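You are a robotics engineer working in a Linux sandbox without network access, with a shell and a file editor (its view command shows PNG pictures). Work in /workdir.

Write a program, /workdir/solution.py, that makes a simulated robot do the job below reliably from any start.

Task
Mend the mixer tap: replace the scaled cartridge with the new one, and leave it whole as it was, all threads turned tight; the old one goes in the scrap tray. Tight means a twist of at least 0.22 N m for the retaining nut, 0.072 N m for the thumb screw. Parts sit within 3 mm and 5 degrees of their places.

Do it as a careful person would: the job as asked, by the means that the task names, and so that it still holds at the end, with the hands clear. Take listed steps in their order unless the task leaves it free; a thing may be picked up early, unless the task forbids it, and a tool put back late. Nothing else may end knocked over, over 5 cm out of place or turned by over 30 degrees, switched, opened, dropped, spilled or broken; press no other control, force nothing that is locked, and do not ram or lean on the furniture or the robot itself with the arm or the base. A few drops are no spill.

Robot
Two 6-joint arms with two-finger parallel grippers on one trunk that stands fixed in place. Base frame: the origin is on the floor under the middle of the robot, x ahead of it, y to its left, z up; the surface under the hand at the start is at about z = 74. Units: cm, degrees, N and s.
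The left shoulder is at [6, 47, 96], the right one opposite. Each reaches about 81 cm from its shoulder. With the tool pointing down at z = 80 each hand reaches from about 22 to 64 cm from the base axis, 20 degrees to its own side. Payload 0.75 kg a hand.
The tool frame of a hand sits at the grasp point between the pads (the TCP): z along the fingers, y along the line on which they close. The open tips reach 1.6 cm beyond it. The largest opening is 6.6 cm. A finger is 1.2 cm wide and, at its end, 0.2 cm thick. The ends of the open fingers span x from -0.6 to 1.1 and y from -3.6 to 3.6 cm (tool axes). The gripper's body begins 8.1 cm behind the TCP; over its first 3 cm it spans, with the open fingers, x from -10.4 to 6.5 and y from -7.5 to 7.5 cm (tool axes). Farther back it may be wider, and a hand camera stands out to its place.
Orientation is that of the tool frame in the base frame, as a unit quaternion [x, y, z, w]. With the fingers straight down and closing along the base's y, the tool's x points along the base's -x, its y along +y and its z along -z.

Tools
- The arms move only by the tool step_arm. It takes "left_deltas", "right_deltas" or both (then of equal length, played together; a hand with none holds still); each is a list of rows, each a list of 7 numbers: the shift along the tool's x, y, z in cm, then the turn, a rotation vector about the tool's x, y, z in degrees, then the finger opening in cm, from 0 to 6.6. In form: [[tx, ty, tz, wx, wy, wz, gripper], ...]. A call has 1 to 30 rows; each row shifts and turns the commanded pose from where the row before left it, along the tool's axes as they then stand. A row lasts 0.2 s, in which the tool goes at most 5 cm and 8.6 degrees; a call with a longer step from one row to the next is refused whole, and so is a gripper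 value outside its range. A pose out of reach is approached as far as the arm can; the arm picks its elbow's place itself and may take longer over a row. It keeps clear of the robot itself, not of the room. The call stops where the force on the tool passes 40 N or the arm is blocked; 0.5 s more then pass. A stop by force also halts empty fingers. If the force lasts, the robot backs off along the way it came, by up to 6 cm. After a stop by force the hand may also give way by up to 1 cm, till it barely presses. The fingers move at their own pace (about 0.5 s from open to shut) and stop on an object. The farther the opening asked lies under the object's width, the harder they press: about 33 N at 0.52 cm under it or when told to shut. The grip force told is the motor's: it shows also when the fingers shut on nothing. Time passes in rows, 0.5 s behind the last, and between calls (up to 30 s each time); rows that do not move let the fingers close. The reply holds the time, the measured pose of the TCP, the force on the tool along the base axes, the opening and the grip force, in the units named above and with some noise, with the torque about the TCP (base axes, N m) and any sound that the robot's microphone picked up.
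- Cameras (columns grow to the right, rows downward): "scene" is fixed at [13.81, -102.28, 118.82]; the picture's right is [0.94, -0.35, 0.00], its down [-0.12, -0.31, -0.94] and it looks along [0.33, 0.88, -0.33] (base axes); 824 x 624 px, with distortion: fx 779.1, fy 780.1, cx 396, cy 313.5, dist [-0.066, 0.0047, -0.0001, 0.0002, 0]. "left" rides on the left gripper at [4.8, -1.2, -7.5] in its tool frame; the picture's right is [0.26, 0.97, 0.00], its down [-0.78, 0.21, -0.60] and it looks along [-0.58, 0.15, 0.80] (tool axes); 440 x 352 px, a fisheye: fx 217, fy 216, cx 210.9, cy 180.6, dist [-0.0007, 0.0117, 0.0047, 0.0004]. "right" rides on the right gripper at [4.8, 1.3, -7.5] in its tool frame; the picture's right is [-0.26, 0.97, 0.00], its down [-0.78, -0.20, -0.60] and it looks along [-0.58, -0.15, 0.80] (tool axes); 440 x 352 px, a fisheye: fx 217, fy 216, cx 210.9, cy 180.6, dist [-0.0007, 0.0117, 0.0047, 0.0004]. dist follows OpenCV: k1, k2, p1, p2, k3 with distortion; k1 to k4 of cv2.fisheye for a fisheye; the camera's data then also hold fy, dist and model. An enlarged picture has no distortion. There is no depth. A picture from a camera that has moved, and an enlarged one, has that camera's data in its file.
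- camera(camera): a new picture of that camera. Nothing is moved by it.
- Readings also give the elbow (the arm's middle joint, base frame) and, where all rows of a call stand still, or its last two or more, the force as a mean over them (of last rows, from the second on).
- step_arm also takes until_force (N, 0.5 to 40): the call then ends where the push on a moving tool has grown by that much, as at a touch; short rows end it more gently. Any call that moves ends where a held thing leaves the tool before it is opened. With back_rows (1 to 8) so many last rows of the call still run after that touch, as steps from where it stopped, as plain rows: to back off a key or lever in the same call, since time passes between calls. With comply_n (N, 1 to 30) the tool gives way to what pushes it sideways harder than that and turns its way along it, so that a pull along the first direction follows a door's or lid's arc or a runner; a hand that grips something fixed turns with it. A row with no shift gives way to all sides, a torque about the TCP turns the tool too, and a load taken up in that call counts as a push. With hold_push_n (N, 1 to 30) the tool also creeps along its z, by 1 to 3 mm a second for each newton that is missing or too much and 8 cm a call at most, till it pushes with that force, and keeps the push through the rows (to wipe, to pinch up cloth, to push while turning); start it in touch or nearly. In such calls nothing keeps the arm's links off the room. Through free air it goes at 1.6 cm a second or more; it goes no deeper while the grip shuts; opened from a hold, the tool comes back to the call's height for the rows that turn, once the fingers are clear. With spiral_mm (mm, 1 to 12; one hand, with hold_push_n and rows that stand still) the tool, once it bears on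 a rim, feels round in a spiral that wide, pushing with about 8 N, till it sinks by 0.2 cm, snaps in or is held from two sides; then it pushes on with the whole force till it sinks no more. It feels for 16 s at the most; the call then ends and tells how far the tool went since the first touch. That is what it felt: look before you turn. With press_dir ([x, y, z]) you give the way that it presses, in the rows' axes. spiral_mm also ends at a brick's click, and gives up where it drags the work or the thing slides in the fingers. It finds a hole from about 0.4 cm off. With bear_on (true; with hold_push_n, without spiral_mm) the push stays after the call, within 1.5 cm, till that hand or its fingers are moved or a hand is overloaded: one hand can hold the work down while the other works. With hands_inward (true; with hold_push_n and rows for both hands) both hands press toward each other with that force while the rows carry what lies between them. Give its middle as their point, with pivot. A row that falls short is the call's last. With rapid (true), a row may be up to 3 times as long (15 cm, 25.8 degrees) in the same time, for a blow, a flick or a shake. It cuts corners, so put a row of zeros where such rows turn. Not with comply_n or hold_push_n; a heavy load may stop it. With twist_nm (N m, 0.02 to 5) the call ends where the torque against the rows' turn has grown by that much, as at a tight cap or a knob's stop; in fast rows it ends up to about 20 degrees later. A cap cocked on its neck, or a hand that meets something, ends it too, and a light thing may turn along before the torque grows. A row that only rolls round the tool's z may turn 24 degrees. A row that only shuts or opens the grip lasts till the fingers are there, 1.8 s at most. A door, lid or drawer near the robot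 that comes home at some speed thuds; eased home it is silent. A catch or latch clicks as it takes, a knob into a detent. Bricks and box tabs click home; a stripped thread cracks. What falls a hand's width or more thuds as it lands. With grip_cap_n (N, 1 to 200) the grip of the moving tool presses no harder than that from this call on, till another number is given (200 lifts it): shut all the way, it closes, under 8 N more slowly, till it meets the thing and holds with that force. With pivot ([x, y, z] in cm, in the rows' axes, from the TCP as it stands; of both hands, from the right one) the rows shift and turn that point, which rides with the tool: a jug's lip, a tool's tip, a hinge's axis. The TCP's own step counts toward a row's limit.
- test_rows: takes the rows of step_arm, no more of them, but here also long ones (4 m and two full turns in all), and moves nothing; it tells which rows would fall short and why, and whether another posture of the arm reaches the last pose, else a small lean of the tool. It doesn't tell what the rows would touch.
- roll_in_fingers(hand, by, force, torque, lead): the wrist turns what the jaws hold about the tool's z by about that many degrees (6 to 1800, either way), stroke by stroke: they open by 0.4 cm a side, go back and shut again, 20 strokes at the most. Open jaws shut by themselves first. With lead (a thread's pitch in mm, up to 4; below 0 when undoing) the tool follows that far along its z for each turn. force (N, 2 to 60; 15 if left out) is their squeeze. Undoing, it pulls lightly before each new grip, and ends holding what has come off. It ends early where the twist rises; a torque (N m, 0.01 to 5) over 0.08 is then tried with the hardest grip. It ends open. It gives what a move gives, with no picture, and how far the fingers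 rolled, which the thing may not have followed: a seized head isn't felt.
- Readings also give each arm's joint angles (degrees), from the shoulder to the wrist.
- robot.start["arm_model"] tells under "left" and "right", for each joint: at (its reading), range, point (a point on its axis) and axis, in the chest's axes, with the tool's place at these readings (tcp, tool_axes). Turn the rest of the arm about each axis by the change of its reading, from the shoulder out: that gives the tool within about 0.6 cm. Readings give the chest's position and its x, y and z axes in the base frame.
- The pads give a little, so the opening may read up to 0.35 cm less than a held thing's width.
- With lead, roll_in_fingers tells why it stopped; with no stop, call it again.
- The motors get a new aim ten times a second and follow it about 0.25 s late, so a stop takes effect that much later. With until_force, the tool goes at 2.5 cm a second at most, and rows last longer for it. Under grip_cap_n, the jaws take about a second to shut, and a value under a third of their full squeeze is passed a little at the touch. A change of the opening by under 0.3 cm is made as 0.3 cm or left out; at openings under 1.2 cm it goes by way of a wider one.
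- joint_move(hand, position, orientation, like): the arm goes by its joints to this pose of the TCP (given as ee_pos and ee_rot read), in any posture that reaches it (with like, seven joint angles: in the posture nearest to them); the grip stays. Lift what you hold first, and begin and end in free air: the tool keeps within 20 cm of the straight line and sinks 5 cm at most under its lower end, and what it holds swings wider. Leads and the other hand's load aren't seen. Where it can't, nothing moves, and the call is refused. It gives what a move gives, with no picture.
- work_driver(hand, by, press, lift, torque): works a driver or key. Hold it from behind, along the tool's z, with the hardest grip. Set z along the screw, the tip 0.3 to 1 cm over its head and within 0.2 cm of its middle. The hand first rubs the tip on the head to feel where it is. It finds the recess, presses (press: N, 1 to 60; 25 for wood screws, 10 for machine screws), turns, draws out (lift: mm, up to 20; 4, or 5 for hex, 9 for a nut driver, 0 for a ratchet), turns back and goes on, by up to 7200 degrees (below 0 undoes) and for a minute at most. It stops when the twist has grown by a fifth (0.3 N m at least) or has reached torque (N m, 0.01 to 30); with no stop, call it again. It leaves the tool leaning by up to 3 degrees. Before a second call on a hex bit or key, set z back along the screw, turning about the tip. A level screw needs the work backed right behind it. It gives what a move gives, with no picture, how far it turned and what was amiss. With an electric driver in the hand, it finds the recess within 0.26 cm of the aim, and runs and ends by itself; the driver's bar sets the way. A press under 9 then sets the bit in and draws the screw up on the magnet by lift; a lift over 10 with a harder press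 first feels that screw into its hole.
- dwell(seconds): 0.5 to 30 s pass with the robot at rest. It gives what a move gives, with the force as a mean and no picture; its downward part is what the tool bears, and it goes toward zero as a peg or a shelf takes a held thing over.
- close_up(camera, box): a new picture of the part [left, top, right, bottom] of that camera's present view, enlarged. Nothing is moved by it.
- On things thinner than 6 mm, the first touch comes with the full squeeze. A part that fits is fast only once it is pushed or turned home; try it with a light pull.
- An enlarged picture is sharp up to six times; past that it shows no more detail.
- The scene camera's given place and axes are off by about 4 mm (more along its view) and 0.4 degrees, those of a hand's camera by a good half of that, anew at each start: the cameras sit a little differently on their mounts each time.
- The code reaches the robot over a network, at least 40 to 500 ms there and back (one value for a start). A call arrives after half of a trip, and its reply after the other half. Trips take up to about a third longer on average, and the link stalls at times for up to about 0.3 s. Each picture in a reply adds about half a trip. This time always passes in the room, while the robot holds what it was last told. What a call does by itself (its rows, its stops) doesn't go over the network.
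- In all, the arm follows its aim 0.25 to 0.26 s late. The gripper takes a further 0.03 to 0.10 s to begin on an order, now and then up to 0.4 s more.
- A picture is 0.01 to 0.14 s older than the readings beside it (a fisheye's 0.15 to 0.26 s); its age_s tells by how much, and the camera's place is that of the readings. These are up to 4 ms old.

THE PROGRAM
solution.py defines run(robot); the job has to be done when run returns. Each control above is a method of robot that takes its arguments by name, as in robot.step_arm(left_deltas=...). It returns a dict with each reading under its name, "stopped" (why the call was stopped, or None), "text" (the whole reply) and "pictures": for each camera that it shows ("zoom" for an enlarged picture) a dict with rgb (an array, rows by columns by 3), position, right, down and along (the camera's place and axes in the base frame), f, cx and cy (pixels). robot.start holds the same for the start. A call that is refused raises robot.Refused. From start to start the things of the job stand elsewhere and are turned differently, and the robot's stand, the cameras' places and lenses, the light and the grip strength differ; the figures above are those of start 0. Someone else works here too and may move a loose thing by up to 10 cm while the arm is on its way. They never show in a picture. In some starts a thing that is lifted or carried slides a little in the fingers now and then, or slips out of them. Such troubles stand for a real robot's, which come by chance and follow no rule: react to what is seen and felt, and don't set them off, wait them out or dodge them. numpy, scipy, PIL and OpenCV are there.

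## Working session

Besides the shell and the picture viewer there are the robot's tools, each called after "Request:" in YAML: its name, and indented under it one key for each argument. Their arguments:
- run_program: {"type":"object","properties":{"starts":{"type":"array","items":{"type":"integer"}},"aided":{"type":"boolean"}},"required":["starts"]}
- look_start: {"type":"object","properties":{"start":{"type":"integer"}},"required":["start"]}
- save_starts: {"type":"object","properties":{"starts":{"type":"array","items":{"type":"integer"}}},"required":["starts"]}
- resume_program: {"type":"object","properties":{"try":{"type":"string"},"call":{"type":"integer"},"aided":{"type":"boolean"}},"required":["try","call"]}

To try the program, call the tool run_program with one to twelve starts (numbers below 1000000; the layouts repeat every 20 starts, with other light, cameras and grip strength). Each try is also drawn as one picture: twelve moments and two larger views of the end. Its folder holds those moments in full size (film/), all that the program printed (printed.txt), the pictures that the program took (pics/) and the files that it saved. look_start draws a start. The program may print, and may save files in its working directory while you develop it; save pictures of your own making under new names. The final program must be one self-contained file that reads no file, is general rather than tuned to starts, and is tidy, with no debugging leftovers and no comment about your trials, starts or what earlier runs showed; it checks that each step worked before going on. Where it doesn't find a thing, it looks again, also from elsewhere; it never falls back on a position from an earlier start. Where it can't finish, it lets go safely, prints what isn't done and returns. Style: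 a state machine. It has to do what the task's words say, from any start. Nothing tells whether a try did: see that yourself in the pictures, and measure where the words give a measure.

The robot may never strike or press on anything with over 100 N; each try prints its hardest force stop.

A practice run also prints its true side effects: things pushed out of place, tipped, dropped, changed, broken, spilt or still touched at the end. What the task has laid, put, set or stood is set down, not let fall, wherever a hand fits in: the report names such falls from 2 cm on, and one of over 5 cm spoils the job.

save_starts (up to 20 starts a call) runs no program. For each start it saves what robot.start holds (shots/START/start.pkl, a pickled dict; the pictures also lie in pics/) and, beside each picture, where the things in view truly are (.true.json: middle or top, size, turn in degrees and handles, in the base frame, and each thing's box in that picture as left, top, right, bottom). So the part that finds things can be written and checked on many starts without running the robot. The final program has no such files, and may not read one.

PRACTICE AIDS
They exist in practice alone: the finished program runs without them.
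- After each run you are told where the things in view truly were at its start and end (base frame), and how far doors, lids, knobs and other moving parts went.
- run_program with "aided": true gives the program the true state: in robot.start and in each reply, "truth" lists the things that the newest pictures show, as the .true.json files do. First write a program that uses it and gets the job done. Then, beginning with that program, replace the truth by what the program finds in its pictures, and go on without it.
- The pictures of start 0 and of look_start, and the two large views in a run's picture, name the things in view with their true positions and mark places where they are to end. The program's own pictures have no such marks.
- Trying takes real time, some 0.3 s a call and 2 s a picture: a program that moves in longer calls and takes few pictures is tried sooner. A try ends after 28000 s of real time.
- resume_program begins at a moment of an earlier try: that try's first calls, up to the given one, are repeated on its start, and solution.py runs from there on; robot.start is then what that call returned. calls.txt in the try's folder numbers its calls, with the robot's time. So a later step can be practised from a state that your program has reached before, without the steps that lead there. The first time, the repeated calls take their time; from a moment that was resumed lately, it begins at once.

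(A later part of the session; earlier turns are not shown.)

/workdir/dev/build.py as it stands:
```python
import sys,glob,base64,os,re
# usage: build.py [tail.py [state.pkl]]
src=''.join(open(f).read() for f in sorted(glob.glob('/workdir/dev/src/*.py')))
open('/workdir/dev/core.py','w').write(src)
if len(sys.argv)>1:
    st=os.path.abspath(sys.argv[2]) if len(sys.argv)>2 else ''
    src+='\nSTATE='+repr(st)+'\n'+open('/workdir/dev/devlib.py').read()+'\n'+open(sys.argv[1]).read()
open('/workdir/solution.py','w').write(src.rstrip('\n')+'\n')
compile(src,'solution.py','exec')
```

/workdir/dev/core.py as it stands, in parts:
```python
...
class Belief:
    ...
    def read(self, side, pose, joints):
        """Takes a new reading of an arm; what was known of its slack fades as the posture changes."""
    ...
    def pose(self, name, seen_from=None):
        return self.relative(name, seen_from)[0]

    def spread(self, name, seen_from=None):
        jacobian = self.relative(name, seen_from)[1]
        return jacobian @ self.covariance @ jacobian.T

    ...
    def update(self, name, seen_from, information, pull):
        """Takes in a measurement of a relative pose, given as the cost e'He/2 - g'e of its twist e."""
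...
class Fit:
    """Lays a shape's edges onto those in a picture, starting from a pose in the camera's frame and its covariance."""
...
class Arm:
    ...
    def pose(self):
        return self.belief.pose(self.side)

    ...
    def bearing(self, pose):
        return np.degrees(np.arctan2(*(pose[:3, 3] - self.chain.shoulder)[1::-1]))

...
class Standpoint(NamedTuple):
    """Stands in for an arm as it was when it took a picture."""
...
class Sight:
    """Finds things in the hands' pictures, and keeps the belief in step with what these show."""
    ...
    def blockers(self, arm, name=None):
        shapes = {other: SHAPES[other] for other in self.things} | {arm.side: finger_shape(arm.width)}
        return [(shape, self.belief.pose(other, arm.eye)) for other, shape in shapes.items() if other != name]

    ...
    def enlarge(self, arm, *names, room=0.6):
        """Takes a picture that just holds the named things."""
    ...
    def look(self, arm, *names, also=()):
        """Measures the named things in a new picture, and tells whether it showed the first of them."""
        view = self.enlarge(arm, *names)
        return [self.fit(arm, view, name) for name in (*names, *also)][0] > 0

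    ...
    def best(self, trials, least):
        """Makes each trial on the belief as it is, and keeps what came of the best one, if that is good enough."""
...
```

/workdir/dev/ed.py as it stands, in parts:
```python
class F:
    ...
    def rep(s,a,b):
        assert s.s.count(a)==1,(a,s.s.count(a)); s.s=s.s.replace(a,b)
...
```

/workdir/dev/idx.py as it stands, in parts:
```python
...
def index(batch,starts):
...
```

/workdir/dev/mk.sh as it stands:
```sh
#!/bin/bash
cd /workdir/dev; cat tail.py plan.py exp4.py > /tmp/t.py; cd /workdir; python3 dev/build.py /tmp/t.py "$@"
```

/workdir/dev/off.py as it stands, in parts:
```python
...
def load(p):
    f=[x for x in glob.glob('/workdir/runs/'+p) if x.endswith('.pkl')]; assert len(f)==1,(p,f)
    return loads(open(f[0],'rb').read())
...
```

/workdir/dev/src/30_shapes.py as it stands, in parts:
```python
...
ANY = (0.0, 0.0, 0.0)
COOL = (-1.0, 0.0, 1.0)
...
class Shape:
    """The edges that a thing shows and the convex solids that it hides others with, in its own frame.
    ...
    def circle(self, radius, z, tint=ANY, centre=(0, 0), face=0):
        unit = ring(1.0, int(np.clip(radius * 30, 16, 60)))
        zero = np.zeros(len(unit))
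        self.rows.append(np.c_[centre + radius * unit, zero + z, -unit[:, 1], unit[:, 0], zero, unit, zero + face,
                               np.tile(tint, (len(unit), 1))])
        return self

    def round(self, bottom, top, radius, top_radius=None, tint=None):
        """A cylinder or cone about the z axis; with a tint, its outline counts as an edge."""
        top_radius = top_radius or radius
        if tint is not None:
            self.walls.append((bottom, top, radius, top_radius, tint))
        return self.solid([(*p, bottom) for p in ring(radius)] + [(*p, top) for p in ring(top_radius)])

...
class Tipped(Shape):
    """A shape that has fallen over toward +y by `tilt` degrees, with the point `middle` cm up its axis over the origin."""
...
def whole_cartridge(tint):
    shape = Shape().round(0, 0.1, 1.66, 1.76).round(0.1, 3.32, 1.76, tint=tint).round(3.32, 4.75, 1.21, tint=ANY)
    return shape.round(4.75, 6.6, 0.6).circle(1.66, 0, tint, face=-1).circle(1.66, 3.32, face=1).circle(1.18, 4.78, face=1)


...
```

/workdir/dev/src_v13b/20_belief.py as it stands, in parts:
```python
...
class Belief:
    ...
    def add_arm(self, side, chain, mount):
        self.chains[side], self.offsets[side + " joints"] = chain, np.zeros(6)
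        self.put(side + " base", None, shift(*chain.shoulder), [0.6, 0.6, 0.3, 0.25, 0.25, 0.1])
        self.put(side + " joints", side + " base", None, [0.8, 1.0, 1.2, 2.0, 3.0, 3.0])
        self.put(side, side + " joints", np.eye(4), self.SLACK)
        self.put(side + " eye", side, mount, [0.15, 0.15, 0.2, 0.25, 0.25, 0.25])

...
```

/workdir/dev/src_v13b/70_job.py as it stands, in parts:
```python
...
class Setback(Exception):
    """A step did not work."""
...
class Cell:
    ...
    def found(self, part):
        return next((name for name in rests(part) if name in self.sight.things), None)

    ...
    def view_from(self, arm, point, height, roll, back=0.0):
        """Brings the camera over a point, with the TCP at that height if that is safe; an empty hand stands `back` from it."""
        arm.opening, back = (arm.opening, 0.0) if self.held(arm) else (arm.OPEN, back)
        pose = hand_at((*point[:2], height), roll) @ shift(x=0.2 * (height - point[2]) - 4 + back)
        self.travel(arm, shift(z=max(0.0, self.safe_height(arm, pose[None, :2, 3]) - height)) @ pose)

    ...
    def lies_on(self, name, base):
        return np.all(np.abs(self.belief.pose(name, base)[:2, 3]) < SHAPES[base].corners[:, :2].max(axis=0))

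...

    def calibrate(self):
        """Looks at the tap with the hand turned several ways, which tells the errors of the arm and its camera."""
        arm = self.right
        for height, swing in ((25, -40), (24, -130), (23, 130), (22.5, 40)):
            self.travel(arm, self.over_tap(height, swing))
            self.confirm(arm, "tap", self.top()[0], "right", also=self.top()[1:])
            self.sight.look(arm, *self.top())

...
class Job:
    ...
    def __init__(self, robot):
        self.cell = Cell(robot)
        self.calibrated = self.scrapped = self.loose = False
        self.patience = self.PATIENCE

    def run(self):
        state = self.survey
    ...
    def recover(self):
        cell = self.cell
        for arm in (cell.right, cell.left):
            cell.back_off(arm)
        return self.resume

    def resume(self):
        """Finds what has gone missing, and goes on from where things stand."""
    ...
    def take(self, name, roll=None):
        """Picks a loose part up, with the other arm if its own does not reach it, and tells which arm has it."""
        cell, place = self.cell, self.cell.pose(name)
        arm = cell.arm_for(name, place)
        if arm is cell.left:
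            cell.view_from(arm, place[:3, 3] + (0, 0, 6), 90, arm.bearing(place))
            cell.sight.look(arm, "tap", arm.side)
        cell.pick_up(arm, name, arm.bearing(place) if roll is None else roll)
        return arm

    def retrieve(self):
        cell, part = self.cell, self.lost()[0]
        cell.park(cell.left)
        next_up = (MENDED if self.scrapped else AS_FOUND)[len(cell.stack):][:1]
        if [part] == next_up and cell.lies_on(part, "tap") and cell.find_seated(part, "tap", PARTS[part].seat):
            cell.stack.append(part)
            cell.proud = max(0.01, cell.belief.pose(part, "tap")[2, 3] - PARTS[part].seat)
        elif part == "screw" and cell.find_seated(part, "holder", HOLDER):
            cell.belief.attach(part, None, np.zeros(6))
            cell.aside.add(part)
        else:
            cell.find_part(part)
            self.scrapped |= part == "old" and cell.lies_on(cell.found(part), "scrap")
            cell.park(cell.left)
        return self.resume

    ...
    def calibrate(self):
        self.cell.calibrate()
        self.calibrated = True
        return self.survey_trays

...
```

```bash
cd /workdir; cat > /tmp/t132f.py <<'E'
exec(open('/workdir/dev/off.py').read())
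import re,sys
np.set_printoptions(precision=2,suppress=True,linewidth=200)
def make(tint=COOL,R=1.74,c=0.1,rb=1.66,rt=1.66,rn=1.21,hn=4.78,rnt=1.18,zt=3.32):
    s=Shape().round(0,c,rb,R).round(c,zt,R,tint=tint).round(zt,hn-.03,rn,tint=ANY).round(4.75,6.6,0.6)
    return Tipped(s.circle(rb,0,tint,face=-1).circle(rt,zt,face=1).circle(rnt,hn,face=1),90,4.5,ANY)
def oldwhole(tint):
    shape = Shape().round(0, 3.35, 1.74, tint=tint).round(3.35, 4.72, 1.195, tint=ANY).round(4.72, 6.6, 0.6)
    return Tipped(shape.circle(1.74, 0, tint, face=-1).circle(1.74, 3.35, face=1).circle(1.195, 4.72, face=1),90,4.5,ANY)
N=[load('%s/%03d.pkl'%x) for x in [('030_start69',n) for n in (51,53,62)]+[('031_start69',n) for n in (51,53,65,67,79,81,93,95)]]
O=[load('%s/%03d.pkl'%x) for x in [('031_start63',n) for n in (582,592,594,597,605)]+[('031_start66',n) for n in (493,506,522)]+[('031_start71',n) for n in (739,767,789,798)]]
def ev(items,name,S):
    out=[]
    for d in items:
        s=Sight(d['belief']); s.things=set(d['things']); arm=Standpoint(d['side'],d['side']+' eye',d['width'])
        out.append(Fit(d['view'],S,s.belief.pose(name,arm.eye),s.belief.spread(name,arm.eye)+np.diag(np.square([.1,.1,.1,1,1,1])),s.blockers(arm,name)).share)
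    return np.array(out)
V=[dict(),dict(R=1.76),dict(R=1.72),dict(rb=1.72),dict(rt=1.72),dict(rb=1.72,rt=1.72),dict(rn=1.195),dict(hn=4.72),dict(zt=3.38),dict(tint=ANY),dict(tint=ANY,R=1.76)]
i=int(sys.argv[1])
if i==0: r=ev(N,'new on its side',oldwhole(COOL)); print('orig',r,r.mean())
for k in V[i::4]:
    r=ev(N,'new on its side',make(**k)); q=ev(O,'old on its side',make(**{**k,'tint':ANY})); print(k,r,'%.3f'%r.mean(),'old %.3f min %.2f'%(q.mean(),q.min()),flush=True)
E
for i in 0 1 2 3; do OMP_NUM_THREADS=1 python3 /tmp/t132f.py $i > /tmp/o$i.txt 2>&1 & done; wait; cat /tmp/o?.txt
```

```text
orig [0.66 0.91 0.96 0.82 0.89 0.82 0.83 0.81 0.88 0.82 0.84] 0.8400927842735311
{} [0.74 0.85 0.86 0.72 0.78 0.68 0.68 0.76 0.67 0.76 0.69] 0.745 old 0.697 min 0.47
{'rt': 1.72} [0.83 0.9  0.91 0.93 0.95 0.85 0.59 0.85 0.87 0.85 0.86] 0.853 old 0.760 min 0.65
{'zt': 3.38} [0.72 0.86 0.65 0.81 0.8  0.77 0.73 0.79 0.75 0.83 0.65] 0.759 old 0.725 min 0.60
{'R': 1.76} [0.75 0.86 0.84 0.8  0.88 0.77 0.7  0.68 0.76 0.75 0.69] 0.771 old 0.743 min 0.66
{'rb': 1.72, 'rt': 1.72} [0.69 0.92 0.91 0.91 0.94 0.86 0.86 0.86 0.87 0.86 0.86] 0.867 old 0.726 min 0.58
{'tint': (0.0, 0.0, 0.0)} [0.8  0.87 0.78 0.76 0.77 0.65 0.72 0.63 0.73 0.76 0.73] 0.745 old 0.697 min 0.47
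{'R': 1.72} [0.75 0.81 0.82 0.72 0.76 0.68 0.68 0.67 0.66 0.68 0.71] 0.722 old 0.605 min 0.38
{'rn': 1.195} [0.78 0.77 0.81 0.76 0.77 0.66 0.66 0.67 0.66 0.67 0.7 ] 0.719 old 0.719 min 0.58
{'tint': (0.0, 0.0, 0.0), 'R': 1.76} [0.77 0.91 0.8  0.77 0.85 0.77 0.75 0.75 0.78 0.77 0.78] 0.792 old 0.743 min 0.66
{'rb': 1.72} [0.74 0.85 0.74 0.76 0.77 0.81 0.71 0.78 0.79 0.82 0.76] 0.775 old 0.677 min 0.48
{'hn': 4.72} [0.73 0.87 0.89 0.83 0.87 0.76 0.65 0.78 0.72 0.76 0.71] 0.778 old 0.728 min 0.62
```

```bash
cd /workdir; python3 - <<'E'
s=open('/tmp/t132f.py').read()
a=s.index("V=["); b=s.index("i=int(")
s=s[:a]+"V=[dict(R=R,rt=rt,rb=rb,hn=hn) for R in (1.75,1.77) for rt in (1.70,1.73) for rb in (1.67,1.71) for hn in (4.73,4.77)]\n"+s[b:]
s=s.replace("if i==0: r=ev(N,'new on its side',oldwhole(COOL)); print('orig',r,r.mean())","if i==0: r=ev(O,'old on its side',oldwhole(ANY)); print('orig ANY',r,r.mean())")
open('/tmp/t132g.py','w').write(s)
E
for i in 0 1 2 3; do OMP_NUM_THREADS=1 python3 /tmp/t132g.py $i > /tmp/o$i.txt 2>&1 & done; wait; cat /tmp/o?.txt
```

```text
orig ANY [0.63 0.67 0.69 0.68 0.68 0.62 0.71 0.7  0.74 0.78 0.73 0.71] 0.694012683383646
{'R': 1.75, 'rt': 1.7, 'rb': 1.67, 'hn': 4.73} [0.74 0.74 0.81 0.75 0.75 0.71 0.72 0.69 0.75 0.72 0.73] 0.737 old 0.726 min 0.65
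{'R': 1.75, 'rt': 1.73, 'rb': 1.67, 'hn': 4.73} [0.82 0.86 0.95 0.88 0.91 0.84 0.86 0.8  0.88 0.85 0.86] 0.865 old 0.771 min 0.66
{'R': 1.77, 'rt': 1.7, 'rb': 1.67, 'hn': 4.73} [0.75 0.79 0.82 0.73 0.77 0.65 0.69 0.62 0.74 0.7  0.71] 0.725 old 0.695 min 0.60
{'R': 1.77, 'rt': 1.73, 'rb': 1.67, 'hn': 4.73} [0.78 0.74 0.95 0.82 0.83 0.82 0.81 0.78 0.84 0.79 0.84] 0.819 old 0.713 min 0.60
{'R': 1.75, 'rt': 1.7, 'rb': 1.67, 'hn': 4.77} [0.69 0.74 0.78 0.81 0.75 0.7  0.58 0.73 0.74 0.7  0.71] 0.720 old 0.767 min 0.70
{'R': 1.75, 'rt': 1.73, 'rb': 1.67, 'hn': 4.77} [0.81 0.89 0.96 0.92 0.91 0.86 0.71 0.83 0.89 0.86 0.87] 0.864 old 0.793 min 0.73
{'R': 1.77, 'rt': 1.7, 'rb': 1.67, 'hn': 4.77} [0.74 0.77 0.75 0.74 0.74 0.7  0.69 0.66 0.72 0.67 0.7 ] 0.716 old 0.757 min 0.69
{'R': 1.77, 'rt': 1.73, 'rb': 1.67, 'hn': 4.77} [0.8  0.84 0.94 0.85 0.92 0.87 0.84 0.82 0.88 0.87 0.86] 0.861 old 0.791 min 0.67
{'R': 1.75, 'rt': 1.7, 'rb': 1.71, 'hn': 4.73} [0.7  0.73 0.82 0.79 0.81 0.78 0.77 0.77 0.75 0.77 0.71] 0.764 old 0.712 min 0.65
{'R': 1.75, 'rt': 1.73, 'rb': 1.71, 'hn': 4.73} [0.82 0.86 0.95 0.92 0.95 0.84 0.86 0.84 0.86 0.86 0.86] 0.874 old 0.752 min 0.68
{'R': 1.77, 'rt': 1.7, 'rb': 1.71, 'hn': 4.73} [0.7  0.81 0.82 0.71 0.65 0.66 0.67 0.64 0.73 0.64 0.69] 0.702 old 0.711 min 0.62
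{'R': 1.77, 'rt': 1.73, 'rb': 1.71, 'hn': 4.73} [0.66 0.75 0.95 0.84 0.9  0.83 0.8  0.78 0.81 0.8  0.77] 0.809 old 0.714 min 0.61
{'R': 1.75, 'rt': 1.7, 'rb': 1.71, 'hn': 4.77} [0.7  0.72 0.76 0.87 0.84 0.82 0.77 0.85 0.8  0.82 0.73] 0.789 old 0.734 min 0.66
{'R': 1.75, 'rt': 1.73, 'rb': 1.71, 'hn': 4.77} [0.84 0.88 0.94 0.93 0.95 0.87 0.85 0.86 0.87 0.87 0.86] 0.884 old 0.767 min 0.69
{'R': 1.77, 'rt': 1.7, 'rb': 1.71, 'hn': 4.77} [0.71 0.77 0.75 0.74 0.74 0.65 0.54 0.69 0.53 0.67 0.69] 0.681 old 0.728 min 0.65
{'R': 1.77, 'rt': 1.73, 'rb': 1.71, 'hn': 4.77} [0.8  0.86 0.94 0.86 0.9  0.86 0.82 0.81 0.87 0.83 0.83] 0.852 old 0.771 min 0.64
```

```bash
cd /workdir/dev; python3 - <<'E'
from ed import F
with F('src/30_shapes.py') as f:
    f.rep('''    shape = Shape().round(0, 0.1, 1.66, 1.76).round(0.1, 3.32, 1.76, tint=tint).round(3.32, 4.75, 1.21, tint=ANY)
    return shape.round(4.75, 6.6, 0.6).circle(1.66, 0, tint, face=-1).circle(1.66, 3.32, face=1).circle(1.18, 4.78, face=1)
''','''    shape = Shape().round(0, 0.1, 1.68, 1.75).round(0.1, 3.32, 1.75, tint=tint).round(3.32, 4.74, 1.21, tint=ANY)
    return shape.round(4.74, 6.6, 0.6).circle(1.68, 0, tint, face=-1).circle(1.73, 3.32, face=1).circle(1.18, 4.77, face=1)
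''')
with F('src/20_belief.py') as f:
    f.rep("[0.15, 0.15, 0.2, 0.25, 0.25, 0.25]","[0.15, 0.15, 0.32, 0.25, 0.25, 0.25]")
with F('src/70_job.py') as f:
    f.rep('''    def calibrate(self):
        """Looks at the tap with the hand turned several ways, which tells the errors of the arm and its camera."""
        arm = self.right
''','''    def sight_fingers(self, arm, place):
        """Measures where the open fingers stand before their camera; the hand turns until no dark thing lies behind them."""
        trials = []
        for swing in (0, -40, 40, -80, 80):
            self.view_from(arm, place[:3, 3], 100, arm.bearing(place) + swing)
            trials.append(partial(self.sight.fit, arm, self.sight.enlarge(arm, arm.side), arm.side))
            if self.sight.best(trials[-1:], 0.92):
                return
        if not self.sight.best(trials, 0.6):
            raise Setback(f"the {arm.side} fingers were not made out")

    def calibrate(self):
        """Looks at the tap with the hand turned several ways, which tells the errors of the arm and its camera."""
        arm = self.right
''')
    f.rep('''        self.cell.calibrate()
        self.calibrated = True
''','''        cell = self.cell
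        cell.sight_fingers(cell.right, cell.pose("tap"))
        cell.calibrate()
        cell.sight_fingers(cell.left, cell.pose("scrap"))
        self.calibrated = True
''')
    f.rep('''cell.sight.look(arm, "tap", arm.side)''','''cell.sight.look(arm, "tap")''')
E
cat exp4.py; python3 chk.py
```

```text
# deliberate faults: start -> [drop (part, state, where, nth, fraction) | event (state, part, nth, code)]
import os

CTX = []; COUNT = {}; NOW = [None]
def _ctx(cls, name):
    f = getattr(cls, name)
    @functools.wraps(f)
    def g(s, *a, **k):
        key = (s.held(a[0]), NOW[0], name); COUNT[key] = COUNT.get(key, 0) + 1
        CTX.append((*key, COUNT[key]))
        try: return f(s, *a, **k)
        finally: CTX.pop()
    setattr(cls, name, g)
for n in ('lift', 'travel'): _ctx(Cell, n)
_send2 = Arm.send
def _send3(s, rows, **k):
    hit = next((p for p in PLAN if len(p) == 5 and CTX and p[:4] == CTX[-1]), None)
    if hit is None: return _send2(s, rows, **k)
    PLAN.remove(hit); n = max(1, min(int(hit[4] * len(rows)), len(rows) - 1, 24)); w = min(6.6, s.width + 1.0)
    rr = [[*map(float, r), 0.] for r in rows[:n]] + [[*map(float, r), w] for r in rows[n:n + 2]] + [[0.] * 6 + [w]] * 2 + [[0.] * 7] * 2
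    s.take(L.step_arm(**{s.side + '_deltas': rr})); s.take(L.step_arm(**{s.side + '_deltas': [[0.] * 7]})); s.stopped = 'dropped on purpose'; say('** DROP', hit, status(s))
Arm.send = _send3
_att = Job.attempt; LIMIT = 2600
def moved(name, dx, dy, dz):
    b = J.cell.belief; P = b.pose(name); N = shift(*P[:3, 3]) @ shift(dx, dy) @ turn(z=dz) @ shift(*-P[:3, 3])
    for n in [name] + (['holder', *J.cell.aside] if name == 'tray' else []):
        if b.parent[n] is None: b.local[n] = N @ b.local[n]
def flip(*chain):
    cell = J.cell; arm = cell.right
    cell.aside.discard(chain[0])
    for a, b in zip(chain, chain[1:]):
        keep = PARTS[a], PARTS[b]
        PARTS[a] = PARTS[a]._replace(righted=b, rolls=(-90, 90)); PARTS[b] = PARTS[b]._replace(righted=None)
        try:
            if a == chain[0]: cell.belief.local[a] = cell.belief.local[a] @ turn(z=arm.bearing(cell.pose(a)) - 95 - 90 - heading(cell.pose(a)))
            for _ in range(3):
                cell.pick_up(arm, a, heading(cell.pose(a)) + 90)
                if cell.can_right(a, cell.belief.local[a]): break
                cell.grip = Grip(0, 1)
                rolls = arm.bearing(cell.pose('tray')) + np.array([-95, 95])
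                cell.view_from(arm, cell.pose('tray')[:3, 3], 92, -90)
                x = apply(cell.pose('tray'), [(i * 1.5, j * 1.5, FLOOR) for i in range(-4, 5) for j in range(-4, 5)])
                PARTS[a] = PARTS[a]._replace(righted=None)
                cell.set_down(arm, a, cell.upright(a, *cell.free_place(arm, a, x, -90)))
                PARTS[a] = PARTS[a]._replace(righted=b)
            cell.regard_as(arm, a, b); cell.put_in(arm, b, 'tray')
        finally: PARTS[a], PARTS[b] = keep
    cell.forget(chain[-1])
def far(name, x, y):
    cell = J.cell; P = cell.pose(name); J.hand_over(); arm = cell.left; cell.park(cell.right); place = cell.pose(name)
    cell.view_from(arm, place[:3, 3] + (0, 0, 6), 90, arm.bearing(place)); cell.sight.look(arm, 'tap', arm.side)
    cell.pick_up(arm, name, arm.bearing(place))
    pts = [np.array([x + i, y + j, TABLE_Z]) for i in range(-6, 7, 2) for j in range(-4, 13, 2)]
    cell.set_down(arm, name, cell.upright(name, *cell.free_place(arm, name, pts, arm.bearing(place), lambda p: -norm(p[:2] - (x, y)))))
    cell.park(arm); cell.belief.local[name] = cell.belief.local[name] @ shift(5, 5); cell.forget(name)
def _att1(s, state):
    NOW[0] = state.__name__; cell = s.cell
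    env = dict(state=state.__name__, stack=cell.stack, job=s, held=cell.held(cell.right) or cell.held(cell.left), top=cell.stack[-1] if cell.stack else None, mending=s.scrapped)
    for p in list(PLAN):
        if len(p) == 2 and eval(p[0], env):
            PLAN.remove(p); say('** EVENT', p); NOW[0] = 'event'; s.patience = 130
            try: eval(p[1])
            except Setback as e: print('event', e); return s.recover
            if not p[1].startswith('moved'): return s.resume
            NOW[0] = state.__name__
    if NOW[0] == 'resume' and not s.lost() and not s.fallen() and s.patience < 90 and not COUNT.get(('pat', len(cell.stack), s.scrapped)):
        COUNT['pat', len(cell.stack), s.scrapped] = 1; say('patience was', s.patience); s.patience = 90
    if STOP and not PLAN and eval(STOP, env): say('STOP'); return None
    return _att(s, state)
Job.attempt = _att1
def run(robot):
    global PLAN, STOP
    state = begin(robot); k = int(os.getcwd().split('start')[-1]); PLAN, STOP = PLANS.get(k, ([], None)); PLAN = list(PLAN)
    if STATE: PLAN = [p for p in PLAN if p in globals().get('KEEP', [])]
    drive(J, state)
long lines []
```

```bash
cd /workdir/dev; cat > plan.py <<'E'
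def fit(part, f): return (part, 'fit', 'travel', 1, f)
def off(top, code): return (f"state == 'take_off' and top == {top!r} and not held", code)
def at(state, part, code): return (f"state == {state!r} and held == {part!r}", code)
def fetch(n, code): return (f"state == 'fetch' and len(stack) == {n}", code)
PLANS = {k: ([], "state == 'take_off'") for k in range(200, 220)}
PLANS.update({
 135: ([], "state == 'fetch'"),
 132: ([('old', 'hand_over', 'travel', 1, 0.6)], "state == 'fetch'"),
 66: ([('old', 'scrap', 'travel', 2, 0.3)], "state == 'fetch'"),
})
E
./mk.sh
```

```text
(no output)
```

Request:
run_program:
  starts: [135,132,66,200,201,202,203,204,205,206,207,208]

```text
start 135: the program ran to its end; ended at 485 s after 299 calls; force stops 0; side effects: none; picture: runs/039_start135/film.png
truly, at the start (base frame, cm): mixer body middle [32.8, -17.8, 80.7], turned -102.0 degrees; new cartridge middle [50.0, -55.1, 77.7], turned -82.0 degrees; mixer lever middle [31.4, -17.6, 90.7], turned -102.0 degrees; dome shroud middle [34.7, -18.2, 87.8], turned -102.0 degrees; screw cover middle [34.7, -18.2, 92.2], turned -102.0 degrees; scrap top [35.8, 16.8, 74.4], turned -102.0 degrees; scrap tray middle [35.8, 16.8, 75.5], turned -102.0 degrees
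truly, at the end (base frame, cm): mixer body middle [32.8, -17.9, 80.7], turned -102.0 degrees; new cartridge middle [50.0, -55.1, 77.7], turned -82.0 degrees; mixer lever middle [42.8, -44.5, 75.9], turned 179.0 degrees; retaining nut middle [34.7, -47.3, 75.2], turned 167.0 degrees; dome shroud middle [38.5, -54.6, 75.7], turned -179.0 degrees; thumb screw middle [48.4, -38.7, 75.6], turned 131.0 degrees; screw cover middle [37.2, -42.5, 75.1], turned 179.0 degrees; scaled cartridge middle [35.5, 15.6, 77.7], turned -135.0 degrees; scrap top [35.8, 16.7, 74.4], turned -102.0 degrees; brown parts tray middle [41.1, -48.2, 74.8], turned -82.0 degrees; scrap tray middle [35.8, 16.7, 75.5], turned -102.0 degrees
end 299 []

start 132: the program ran to its end; ended at 569 s after 299 calls; force stops 0; side effects: none; picture: runs/039_start132/film.png
truly, at the start (base frame, cm): mixer body middle [34.5, -15.4, 80.7], turned -158.0 degrees; new cartridge middle [47.6, -51.1, 77.7], turned -75.0 degrees; mixer lever middle [34.0, -14.1, 90.7], turned -158.0 degrees; dome shroud middle [35.3, -17.2, 87.8], turned -158.0 degrees; screw cover middle [35.3, -17.2, 92.2], turned -158.0 degrees; scrap top [37.7, 20.2, 74.4], turned -71.0 degrees; scrap tray middle [37.7, 20.2, 75.5], turned -71.0 degrees
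truly, at the end (base frame, cm): mixer body middle [34.5, -15.4, 80.7], turned -158.0 degrees; new cartridge middle [47.7, -51.1, 77.7], turned -75.0 degrees; mixer lever middle [34.8, -49.0, 75.9], turned -179.0 degrees; retaining nut middle [29.9, -39.5, 75.2], turned 112.0 degrees; dome shroud middle [43.4, -42.4, 75.7], turned -179.0 degrees; thumb screw middle [44.0, -35.0, 75.6], turned 74.0 degrees; screw cover middle [36.2, -39.6, 75.1], turned -180.0 degrees; scaled cartridge middle [38.6, 18.8, 77.7], turned -129.0 degrees; scrap top [37.7, 20.2, 74.4], turned -71.0 degrees; brown parts tray middle [37.9, -45.5, 74.8], turned -75.0 degrees; scrap tray middle [37.7, 20.2, 75.5], turned -71.0 degrees
hand_over: the old left the fingers
end 299 []

start 66: the program ran to its end; ended at 474 s after 296 calls; force stops 0; side effects: mx worn was dropped, not set down; picture: runs/039_start66/film.png
truly, at the start (base frame, cm): mixer body middle [37.5, -9.4, 80.7], turned -142.0 degrees; new cartridge middle [44.3, -52.3, 77.7], turned -107.0 degrees; mixer lever middle [36.7, -8.3, 90.7], turned -142.0 degrees; dome shroud middle [38.7, -10.9, 87.8], turned -142.0 degrees; screw cover middle [38.7, -10.9, 92.2], turned -142.0 degrees; scrap top [34.4, 20.6, 74.4], turned -94.0 degrees; scrap tray middle [34.4, 20.6, 75.5], turned -94.0 degrees; brown parts tray middle [38.9, -42.3, 74.8], turned -107.0 degrees; tap leaflet middle [68.3, -14.9, 87.3], turned -89.0 degrees
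truly, at the end (base frame, cm): mixer body middle [37.5, -9.4, 80.7], turned -142.0 degrees; new cartridge middle [44.4, -52.3, 77.7], turned -107.0 degrees; mixer lever middle [41.9, -39.9, 75.9], turned 179.0 degrees; retaining nut middle [33.1, -40.4, 75.2], turned 123.0 degrees; dome shroud middle [33.1, -46.8, 75.7], turned 179.0 degrees; thumb screw middle [49.6, -36.7, 75.6], turned 84.0 degrees; screw cover middle [36.4, -35.4, 75.1], turned 179.0 degrees; scaled cartridge middle [34.2, 19.8, 77.7], turned -134.0 degrees; scrap top [34.4, 20.6, 74.4], turned -94.0 degrees; brown parts tray middle [39.0, -42.4, 74.8], turned -107.0 degrees; scrap tray middle [34.4, 20.6, 75.5], turned -94.0 degrees
scrap: the old left the fingers
end 296 []

start 200: the program ran to its end; ended at 67 s after 26 calls; force stops 0; side effects: none; picture: runs/039_start200/film.png
truly, at the start (base frame, cm): mixer body middle [39.0, -11.0, 80.7], turned -146.0 degrees; new cartridge middle [55.5, -55.8, 77.7], turned -88.0 degrees; mixer lever middle [38.2, -9.8, 90.7], turned -146.0 degrees; dome shroud middle [40.0, -12.6, 87.8], turned -146.0 degrees; screw cover middle [40.0, -12.6, 92.2], turned -146.0 degrees; scrap top [42.9, 16.4, 74.4], turned -79.0 degrees; scrap tray middle [42.9, 16.4, 75.5], turned -79.0 degrees
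truly, at the end (base frame, cm): mixer body middle [39.0, -11.0, 80.7], turned -146.0 degrees; new cartridge middle [55.5, -55.8, 77.7], turned -88.0 degrees; mixer lever middle [38.2, -9.8, 90.7], turned -146.0 degrees; dome shroud middle [40.0, -12.6, 87.8], turned -146.0 degrees; screw cover middle [40.0, -12.6, 92.2], turned -146.0 degrees; scrap top [42.9, 16.4, 74.4], turned -79.0 degrees; brown parts tray middle [47.2, -48.1, 74.8], turned -88.0 degrees; scrap tray middle [42.9, 16.4, 75.5], turned -79.0 degrees
end 26 ['old', 'nut', 'dome', 'lever', 'screw', 'cover']

start 201: the program ran to its end; ended at 61 s after 28 calls; force stops 0; side effects: none; picture: runs/039_start201/film.png
truly, at the start (base frame, cm): mixer body middle [40.0, -13.9, 80.7], turned -102.0 degrees; new cartridge middle [49.6, -63.2, 77.7], turned -85.0 degrees; mixer lever middle [38.6, -13.6, 90.7], turned -102.0 degrees; dome shroud middle [41.9, -14.3, 87.8], turned -102.0 degrees; screw cover middle [41.9, -14.3, 92.2], turned -102.0 degrees; scrap top [35.3, 8.7, 74.4], turned -87.0 degrees; scrap tray middle [35.3, 8.7, 75.5], turned -87.0 degrees; tap leaflet middle [67.6, -28.2, 87.3], turned -92.0 degrees; brown parts tray middle [41.0, -55.9, 74.8], turned -85.0 degrees
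truly, at the end (base frame, cm): mixer body middle [40.0, -13.9, 80.7], turned -102.0 degrees; new cartridge middle [49.6, -63.2, 77.7], turned -85.0 degrees; mixer lever middle [38.6, -13.6, 90.7], turned -102.0 degrees; dome shroud middle [41.9, -14.3, 87.8], turned -102.0 degrees; screw cover middle [41.9, -14.3, 92.2], turned -102.0 degrees; scrap top [35.3, 8.7, 74.4], turned -87.0 degrees; brown parts tray middle [41.0, -55.9, 74.8], turned -85.0 degrees; scrap tray middle [35.3, 8.7, 75.5], turned -87.0 degrees; tap leaflet middle [67.6, -28.2, 87.3], turned -92.0 degrees
end 28 ['old', 'nut', 'dome', 'lever', 'screw', 'cover']

start 202: the program ran to its end; ended at 78 s after 30 calls; force stops 0; side effects: none; picture: runs/039_start202/film.png
truly, at the start (base frame, cm): mixer body middle [37.7, 0.2, 80.7], turned -95.0 degrees; new cartridge middle [48.0, -47.1, 77.7], turned -105.0 degrees; mixer lever middle [36.3, 0.3, 90.7], turned -95.0 degrees; dome shroud middle [39.6, 0.0, 87.8], turned -95.0 degrees; screw cover middle [39.6, 0.0, 92.2], turned -95.0 degrees; scrap top [39.2, 26.3, 74.4], turned -111.0 degrees; scrap tray middle [39.2, 26.3, 75.5], turned -111.0 degrees; brown parts tray middle [42.3, -37.4, 74.8], turned -105.0 degrees
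truly, at the end (base frame, cm): mixer body middle [37.7, 0.2, 80.7], turned -95.0 degrees; new cartridge middle [48.0, -47.1, 77.7], turned -105.0 degrees; mixer lever middle [36.3, 0.3, 90.7], turned -95.0 degrees; dome shroud middle [39.6, 0.0, 87.8], turned -95.0 degrees; screw cover middle [39.6, 0.0, 92.2], turned -95.0 degrees; scrap top [39.2, 26.3, 74.4], turned -111.0 degrees; brown parts tray middle [42.3, -37.4, 74.8], turned -105.0 degrees; scrap tray middle [39.2, 26.3, 75.5], turned -111.0 degrees
end 30 ['old', 'nut', 'dome', 'lever', 'screw', 'cover']

start 203: the program ran to its end; ended at 58 s after 26 calls; force stops 0; side effects: none; picture: runs/039_start203/film.png
truly, at the start (base frame, cm): mixer body middle [41.6, -12.6, 80.7], turned -159.0 degrees; new cartridge middle [53.4, -53.6, 77.7], turned -87.0 degrees; mixer lever middle [41.1, -11.3, 90.7], turned -159.0 degrees; dome shroud middle [42.3, -14.4, 87.8], turned -159.0 degrees; screw cover middle [42.3, -14.4, 92.2], turned -159.0 degrees; scrap top [45.0, 18.3, 74.4], turned -62.0 degrees; scrap tray middle [45.0, 18.3, 75.5], turned -62.0 degrees
truly, at the end (base frame, cm): mixer body middle [41.6, -12.6, 80.7], turned -159.0 degrees; new cartridge middle [53.4, -53.6, 77.7], turned -87.0 degrees; mixer lever middle [41.1, -11.3, 90.7], turned -159.0 degrees; dome shroud middle [42.3, -14.4, 87.8], turned -159.0 degrees; screw cover middle [42.3, -14.4, 92.2], turned -159.0 degrees; scrap top [45.0, 18.3, 74.4], turned -62.0 degrees; brown parts tray middle [44.9, -46.1, 74.8], turned -87.0 degrees; scrap tray middle [45.0, 18.3, 75.5], turned -62.0 degrees
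end 26 ['old', 'nut', 'dome', 'lever', 'screw', 'cover']

start 204: the program ran to its end; ended at 60 s after 26 calls; force stops 0; side effects: none; picture: runs/039_start204/film.png
truly, at the start (base frame, cm): mixer body middle [37.9, -12.7, 80.7], turned -132.0 degrees; new cartridge middle [44.9, -57.7, 77.7], turned -94.0 degrees; mixer lever middle [36.9, -11.8, 90.7], turned -132.0 degrees; dome shroud middle [39.4, -14.0, 87.8], turned -132.0 degrees; screw cover middle [39.4, -14.0, 92.2], turned -132.0 degrees; scrap top [35.8, 18.0, 74.4], turned -105.0 degrees; scrap tray middle [35.8, 18.0, 75.5], turned -105.0 degrees; brown parts tray middle [37.5, -49.1, 74.8], turned -94.0 degrees
truly, at the end (base frame, cm): mixer body middle [37.9, -12.7, 80.7], turned -132.0 degrees; new cartridge middle [44.9, -57.7, 77.7], turned -94.0 degrees; mixer lever middle [36.9, -11.8, 90.7], turned -132.0 degrees; dome shroud middle [39.4, -14.0, 87.8], turned -132.0 degrees; screw cover middle [39.4, -14.0, 92.2], turned -132.0 degrees; scrap top [35.8, 18.0, 74.4], turned -105.0 degrees; brown parts tray middle [37.5, -49.1, 74.8], turned -94.0 degrees; scrap tray middle [35.8, 18.0, 75.5], turned -105.0 degrees
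end 26 ['old', 'nut', 'dome', 'lever', 'screw', 'cover']

start 205: the program ran to its end; ended at 62 s after 28 calls; force stops 0; side effects: none; picture: runs/039_start205/film.png
truly, at the start (base frame, cm): mixer body middle [42.7, -7.4, 80.7], turned -175.0 degrees; new cartridge middle [44.7, -59.0, 77.7], turned -100.0 degrees; mixer lever middle [42.5, -6.0, 90.7], turned -175.0 degrees; dome shroud middle [42.9, -9.4, 87.8], turned -175.0 degrees; screw cover middle [42.9, -9.4, 92.2], turned -175.0 degrees; scrap top [36.2, 16.2, 74.4], turned -87.0 degrees; scrap tray middle [36.2, 16.2, 75.5], turned -87.0 degrees; tap leaflet middle [66.3, -18.2, 87.3], turned -94.0 degrees
truly, at the end (base frame, cm): mixer body middle [42.7, -7.4, 80.7], turned -175.0 degrees; new cartridge middle [44.7, -59.0, 77.7], turned -100.0 degrees; mixer lever middle [42.5, -6.0, 90.7], turned -175.0 degrees; dome shroud middle [42.9, -9.4, 87.8], turned -175.0 degrees; screw cover middle [42.9, -9.4, 92.2], turned -175.0 degrees; scrap top [36.2, 16.2, 74.4], turned -87.0 degrees; brown parts tray middle [38.3, -49.7, 74.8], turned -100.0 degrees; scrap tray middle [36.2, 16.2, 75.5], turned -87.0 degrees
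end 28 ['old', 'nut', 'dome', 'lever', 'screw', 'cover']

start 206: the program ran to its end; ended at 60 s after 26 calls; force stops 0; side effects: none; picture: runs/039_start206/film.png
truly, at the start (base frame, cm): mixer body middle [37.5, -9.4, 80.7], turned -142.0 degrees; new cartridge middle [44.3, -52.3, 77.7], turned -107.0 degrees; mixer lever middle [36.7, -8.3, 90.7], turned -142.0 degrees; dome shroud middle [38.7, -10.9, 87.8], turned -142.0 degrees; screw cover middle [38.7, -10.9, 92.2], turned -142.0 degrees; scrap top [34.4, 20.6, 74.4], turned -94.0 degrees; scrap tray middle [34.4, 20.6, 75.5], turned -94.0 degrees; brown parts tray middle [38.9, -42.3, 74.8], turned -107.0 degrees
truly, at the end (base frame, cm): mixer body middle [37.5, -9.4, 80.7], turned -142.0 degrees; new cartridge middle [44.3, -52.3, 77.7], turned -107.0 degrees; mixer lever middle [36.7, -8.3, 90.7], turned -142.0 degrees; dome shroud middle [38.7, -10.9, 87.8], turned -142.0 degrees; screw cover middle [38.7, -10.9, 92.2], turned -142.0 degrees; scrap top [34.4, 20.6, 74.4], turned -94.0 degrees; brown parts tray middle [38.9, -42.3, 74.8], turned -107.0 degrees; scrap tray middle [34.4, 20.6, 75.5], turned -94.0 degrees; tap leaflet middle [68.3, -14.9, 87.3], turned -89.0 degrees
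end 26 ['old', 'nut', 'dome', 'lever', 'screw', 'cover']

start 207: the program ran to its end; ended at 57 s after 26 calls; force stops 0; side effects: none; picture: runs/039_start207/film.png
truly, at the start (base frame, cm): mixer body middle [44.1, -7.9, 80.7], turned -153.0 degrees; new cartridge middle [43.8, -47.0, 77.7], turned -98.0 degrees; mixer lever middle [43.4, -6.7, 90.7], turned -153.0 degrees; dome shroud middle [44.9, -9.7, 87.8], turned -153.0 degrees; screw cover middle [44.9, -9.7, 92.2], turned -153.0 degrees; scrap top [36.3, 25.1, 74.4], turned -100.0 degrees; scrap tray middle [36.3, 25.1, 75.5], turned -100.0 degrees; brown parts tray middle [37.1, -37.9, 74.8], turned -98.0 degrees
truly, at the end (base frame, cm): mixer body middle [44.1, -7.9, 80.7], turned -153.0 degrees; new cartridge middle [43.8, -47.0, 77.7], turned -98.0 degrees; mixer lever middle [43.4, -6.7, 90.7], turned -153.0 degrees; dome shroud middle [44.9, -9.7, 87.8], turned -153.0 degrees; screw cover middle [44.9, -9.7, 92.2], turned -153.0 degrees; scrap top [36.3, 25.1, 74.4], turned -100.0 degrees; brown parts tray middle [37.1, -37.9, 74.8], turned -98.0 degrees; scrap tray middle [36.3, 25.1, 75.5], turned -100.0 degrees
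end 26 ['old', 'nut', 'dome', 'lever', 'screw', 'cover']

start 208: the program ran to its end; ended at 67 s after 26 calls; force stops 0; side effects: none; picture: runs/039_start208/film.png
truly, at the start (base frame, cm): mixer body middle [37.8, -6.8, 80.7], turned -124.0 degrees; new cartridge middle [50.3, -53.6, 77.7], turned -86.0 degrees; mixer lever middle [36.6, -6.0, 90.7], turned -124.0 degrees; dome shroud middle [39.4, -7.9, 87.8], turned -124.0 degrees; screw cover middle [39.4, -7.9, 92.2], turned -124.0 degrees; scrap top [35.2, 20.2, 74.4], turned -80.0 degrees; scrap tray middle [35.2, 20.2, 75.5], turned -80.0 degrees
truly, at the end (base frame, cm): mixer body middle [37.8, -6.8, 80.7], turned -124.0 degrees; new cartridge middle [50.3, -53.6, 77.7], turned -86.0 degrees; mixer lever middle [36.6, -6.0, 90.7], turned -124.0 degrees; dome shroud middle [39.4, -7.9, 87.8], turned -124.0 degrees; screw cover middle [39.4, -7.9, 92.2], turned -124.0 degrees; scrap top [35.2, 20.2, 74.4], turned -80.0 degrees; brown parts tray middle [41.8, -46.1, 74.8], turned -86.0 degrees; scrap tray middle [35.2, 20.2, 75.5], turned -80.0 degrees
end 26 ['old', 'nut', 'dome', 'lever', 'screw', 'cover']
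```

```bash
cd /workdir/runs; for d in 039_*; do echo "$d: $(grep -h 'fit \(right\|left\)' $d/log.txt | awk '{printf "%s:%s/%s ", substr($4,1,1), $9, $11}')"; done; for s in 135 132 66; do echo == $s; awk '/STATE hand_over/{p=1} p' 039_start$s/log.txt | grep -v "FAIL" | grep "STATE\|SETBACK\|DROP\|close_on\|settle\|identify\|truth old" | cut -c1-170; done
```

```text
039_start132: r:1.00/2.0 r:1.00/0.5 r:0.89/0.5 r:0.96/0.5 r:1.00/0.5 l:1.00/1.0 
039_start135: r:0.97/3.7 r:1.00/3.7 r:1.00/1.0 r:0.79/0.7 r:0.91/0.5 r:0.98/0.3 l:0.89/2.0 l:0.93/2.0 l:1.00/2.0 
039_start200: r:0.98/1.2 r:1.00/0.3 r:0.95/0.3 r:1.00/0.3 r:1.00/0.3 l:1.00/0.6 
039_start201: r:1.00/2.3 r:1.00/0.3 r:0.95/0.4 r:0.91/0.5 r:0.86/0.4 l:0.93/1.8 l:0.96/1.8 
039_start202: r:0.91/0.9 r:0.98/0.9 r:0.96/0.5 r:1.00/0.6 r:0.91/0.5 r:0.93/0.4 l:0.80/0.9 l:1.00/0.9 
039_start203: r:0.96/1.1 r:1.00/0.2 r:0.96/0.4 r:1.00/0.4 r:1.00/0.6 l:1.00/1.5 
039_start204: r:1.00/2.3 r:1.00/0.3 r:0.89/0.3 r:0.96/0.4 r:1.00/0.3 l:1.00/1.8 
039_start205: r:0.98/1.6 r:1.00/0.5 r:1.00/0.7 r:1.00/0.5 r:0.98/0.6 l:0.89/1.9 l:1.00/1.9 
039_start206: r:1.00/1.8 r:1.00/0.5 r:0.95/0.5 r:0.91/0.6 r:0.98/0.6 l:1.00/1.0 
039_start207: r:1.00/1.3 r:1.00/0.5 r:1.00/0.5 r:0.95/0.4 r:1.00/0.4 l:0.93/1.2 
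039_start208: r:0.98/0.9 r:1.00/0.3 r:0.95/0.2 r:1.00/0.3 r:0.98/0.2 l:1.00/1.8 
039_start66: r:1.00/2.0 r:0.95/0.3 r:0.93/0.3 r:0.95/0.4 r:1.00/0.3 l:1.00/3.1 
== 135
[251 402s] == STATE hand_over [] 138 MB 01:02:43
[254 412s]   settle 6.64 0.25 -> True [ 0.14 -0.13  0.23  0.05 -0.26 -0.1 ] elbow 77
[264 427s] == STATE resume [] 138 MB 01:03:09
[264 427s] == STATE take_over [] 138 MB 01:03:09
[276 452s]   settle 1.6 -> True [ 0.02  0.11  0.12 -0.15  0.11  0.25] elbow 60
[277 453s]   close_on left old -> p[30.07 -2.77 80.79] F[ 3.5 -7.2  0.8] Tz 0.04 q6 6.5 w 0.94 33.0  
[284 460s] == STATE resume [] 138 MB 01:03:47
[284 460s] == STATE scrap [] 138 MB 01:03:47
[290 471s]   settle 6.78 0.25 -> True [-0.19 -0.01  0.2   0.07 -0.2  -0.17] elbow 100
[299 485s] == STATE resume [] 138 MB 01:04:16
[299 485s] == STATE fetch [] 138 MB 01:04:16
== 132
[246 441s] == STATE hand_over [] 139 MB 01:02:37
[248 450s] ** DROP ('old', 'hand_over', 'travel', 1, 0.6) p[29.94  1.13 90.54] F[-2.  -2.7  0.4] Tz 0.01 q6 121.6 w 0.0 19.7 dropped on purpose 
[248 450s] !! SETBACK the old left the fingers | truth {}
[248 450s] == STATE recover [] 139 MB 01:02:47
[257 462s] == STATE resume [] 139 MB 01:02:56
[257 462s] == STATE retrieve [] 139 MB 01:02:56
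[261 472s] identify old
[266 491s]   identify old -> ('old', array([22.22, -6.05, 74.08]), 168, 1) {}
[267 507s] == STATE resume [] 139 MB 01:03:44
[267 507s] == STATE take_over [] 139 MB 01:03:45
[274 530s]   settle 1.6 -> True [ 0.05  0.02  0.01 -0.19  0.3   0.28] elbow 58
[275 531s]   close_on left old -> p[23.07 -5.83 80.51] F[-1.9  5.5  0.2] Tz 0.0 q6 -30.8 w 0.93 27.7  
[282 539s] == STATE resume [] 139 MB 01:04:21
[282 539s] == STATE scrap [] 139 MB 01:04:21
[289 553s]   settle 6.64 0.25 -> True [ 0.22 -0.07  0.03  0.25 -0.04 -0.24] elbow 101
[299 569s] == STATE resume [] 139 MB 01:04:54
[299 569s] == STATE fetch [] 139 MB 01:04:54
== 66
[244 368s] == STATE hand_over [] 138 MB 01:02:02
[248 378s]   settle 6.56 0.25 -> True [-0.01 -0.08 -0.2   0.38 -0.33 -0.23] elbow 38
[258 393s] == STATE resume [] 138 MB 01:02:31
[258 393s] == STATE take_over [] 138 MB 01:02:31
[265 410s]   settle 1.6 -> True [-0.03  0.06 -0.01  0.5   0.2   0.16] elbow 89
[266 411s]   close_on left old -> p[29.25  6.98 80.68] F[-1.8  4.2  1.6] Tz 0.04 q6 -0.2 w 0.93 31.1  
[272 417s] == STATE resume [] 138 MB 01:03:01
[272 417s] == STATE scrap [] 138 MB 01:03:01
[277 426s] ** DROP ('old', 'scrap', 'travel', 2, 0.3) p[33.7  20.31 86.44] F[-0.4  0.7  2.3] Tz 0.01 q6 -0.5 w 0.0 21.7 dropped on purpose 
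[277 426s] !! SETBACK the old left the fingers | truth {}
[277 426s] == STATE recover [] 138 MB 01:03:15
[286 436s] == STATE resume [] 138 MB 01:03:23
[286 436s] == STATE retrieve [] 138 MB 01:03:23
[290 444s] identify old
[295 460s]   identify old -> ('old', array([33.48, 21.02, 74.31]), 48, 0) {}
[296 474s] == STATE resume [] 138 MB 01:04:05
[296 474s] == STATE fetch [] 138 MB 01:04:05
```

```bash
cd /workdir/dev; python3 - <<'E'
from ed import F
with F('src/70_job.py') as f:
    f.rep('''        self.patience = self.PATIENCE
''','''        self.patience = self.PATIENCE
        self.finds_in_scrap = 0
''')
    f.rep('''            self.scrapped |= part == "old" and cell.lies_on(cell.found(part), "scrap")
''','''            self.finds_in_scrap += part == "old" and cell.lies_on(cell.found(part), "scrap")
            self.scrapped |= self.finds_in_scrap > 1    # one that fell in is set down properly, if the hand can get at it
''')
E
python3 chk.py
cat > plan.py <<'E'
S = "state == 'fetch'"
PLANS = {
 66: ([('old', 'scrap', 'travel', 2, 0.3)], S),
 209: ([('old', 'scrap', 'travel', 1, 0.85)], S),
 210: ([('old', 'scrap', 'travel', 1, 0.7)], S),
 211: ([('old', 'hand_over', 'travel', 1, 0.35)], S),
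 212: ([('old', 'hand_over', 'travel', 1, 0.2), ('old on its side', 'scrap', 'travel', 2, 0.2)], "job.scrapped and state == 'resume'"),
 213: ([('old', 'scrap', 'travel', 1, 0.5)], S),
}
E
python3 - <<'E'
s=open('/workdir/dev/exp4.py').read()
s=s.replace("if STOP and not PLAN and eval(STOP, env)","if STOP and (not PLAN or NOW[0] == 'fetch' and 'fetch' in STOP or s.scrapped and 'scrapped' in STOP) and eval(STOP, env)")
open('/workdir/dev/exp4.py','w').write(s)
E
./mk.sh
```

```text
long lines []
```

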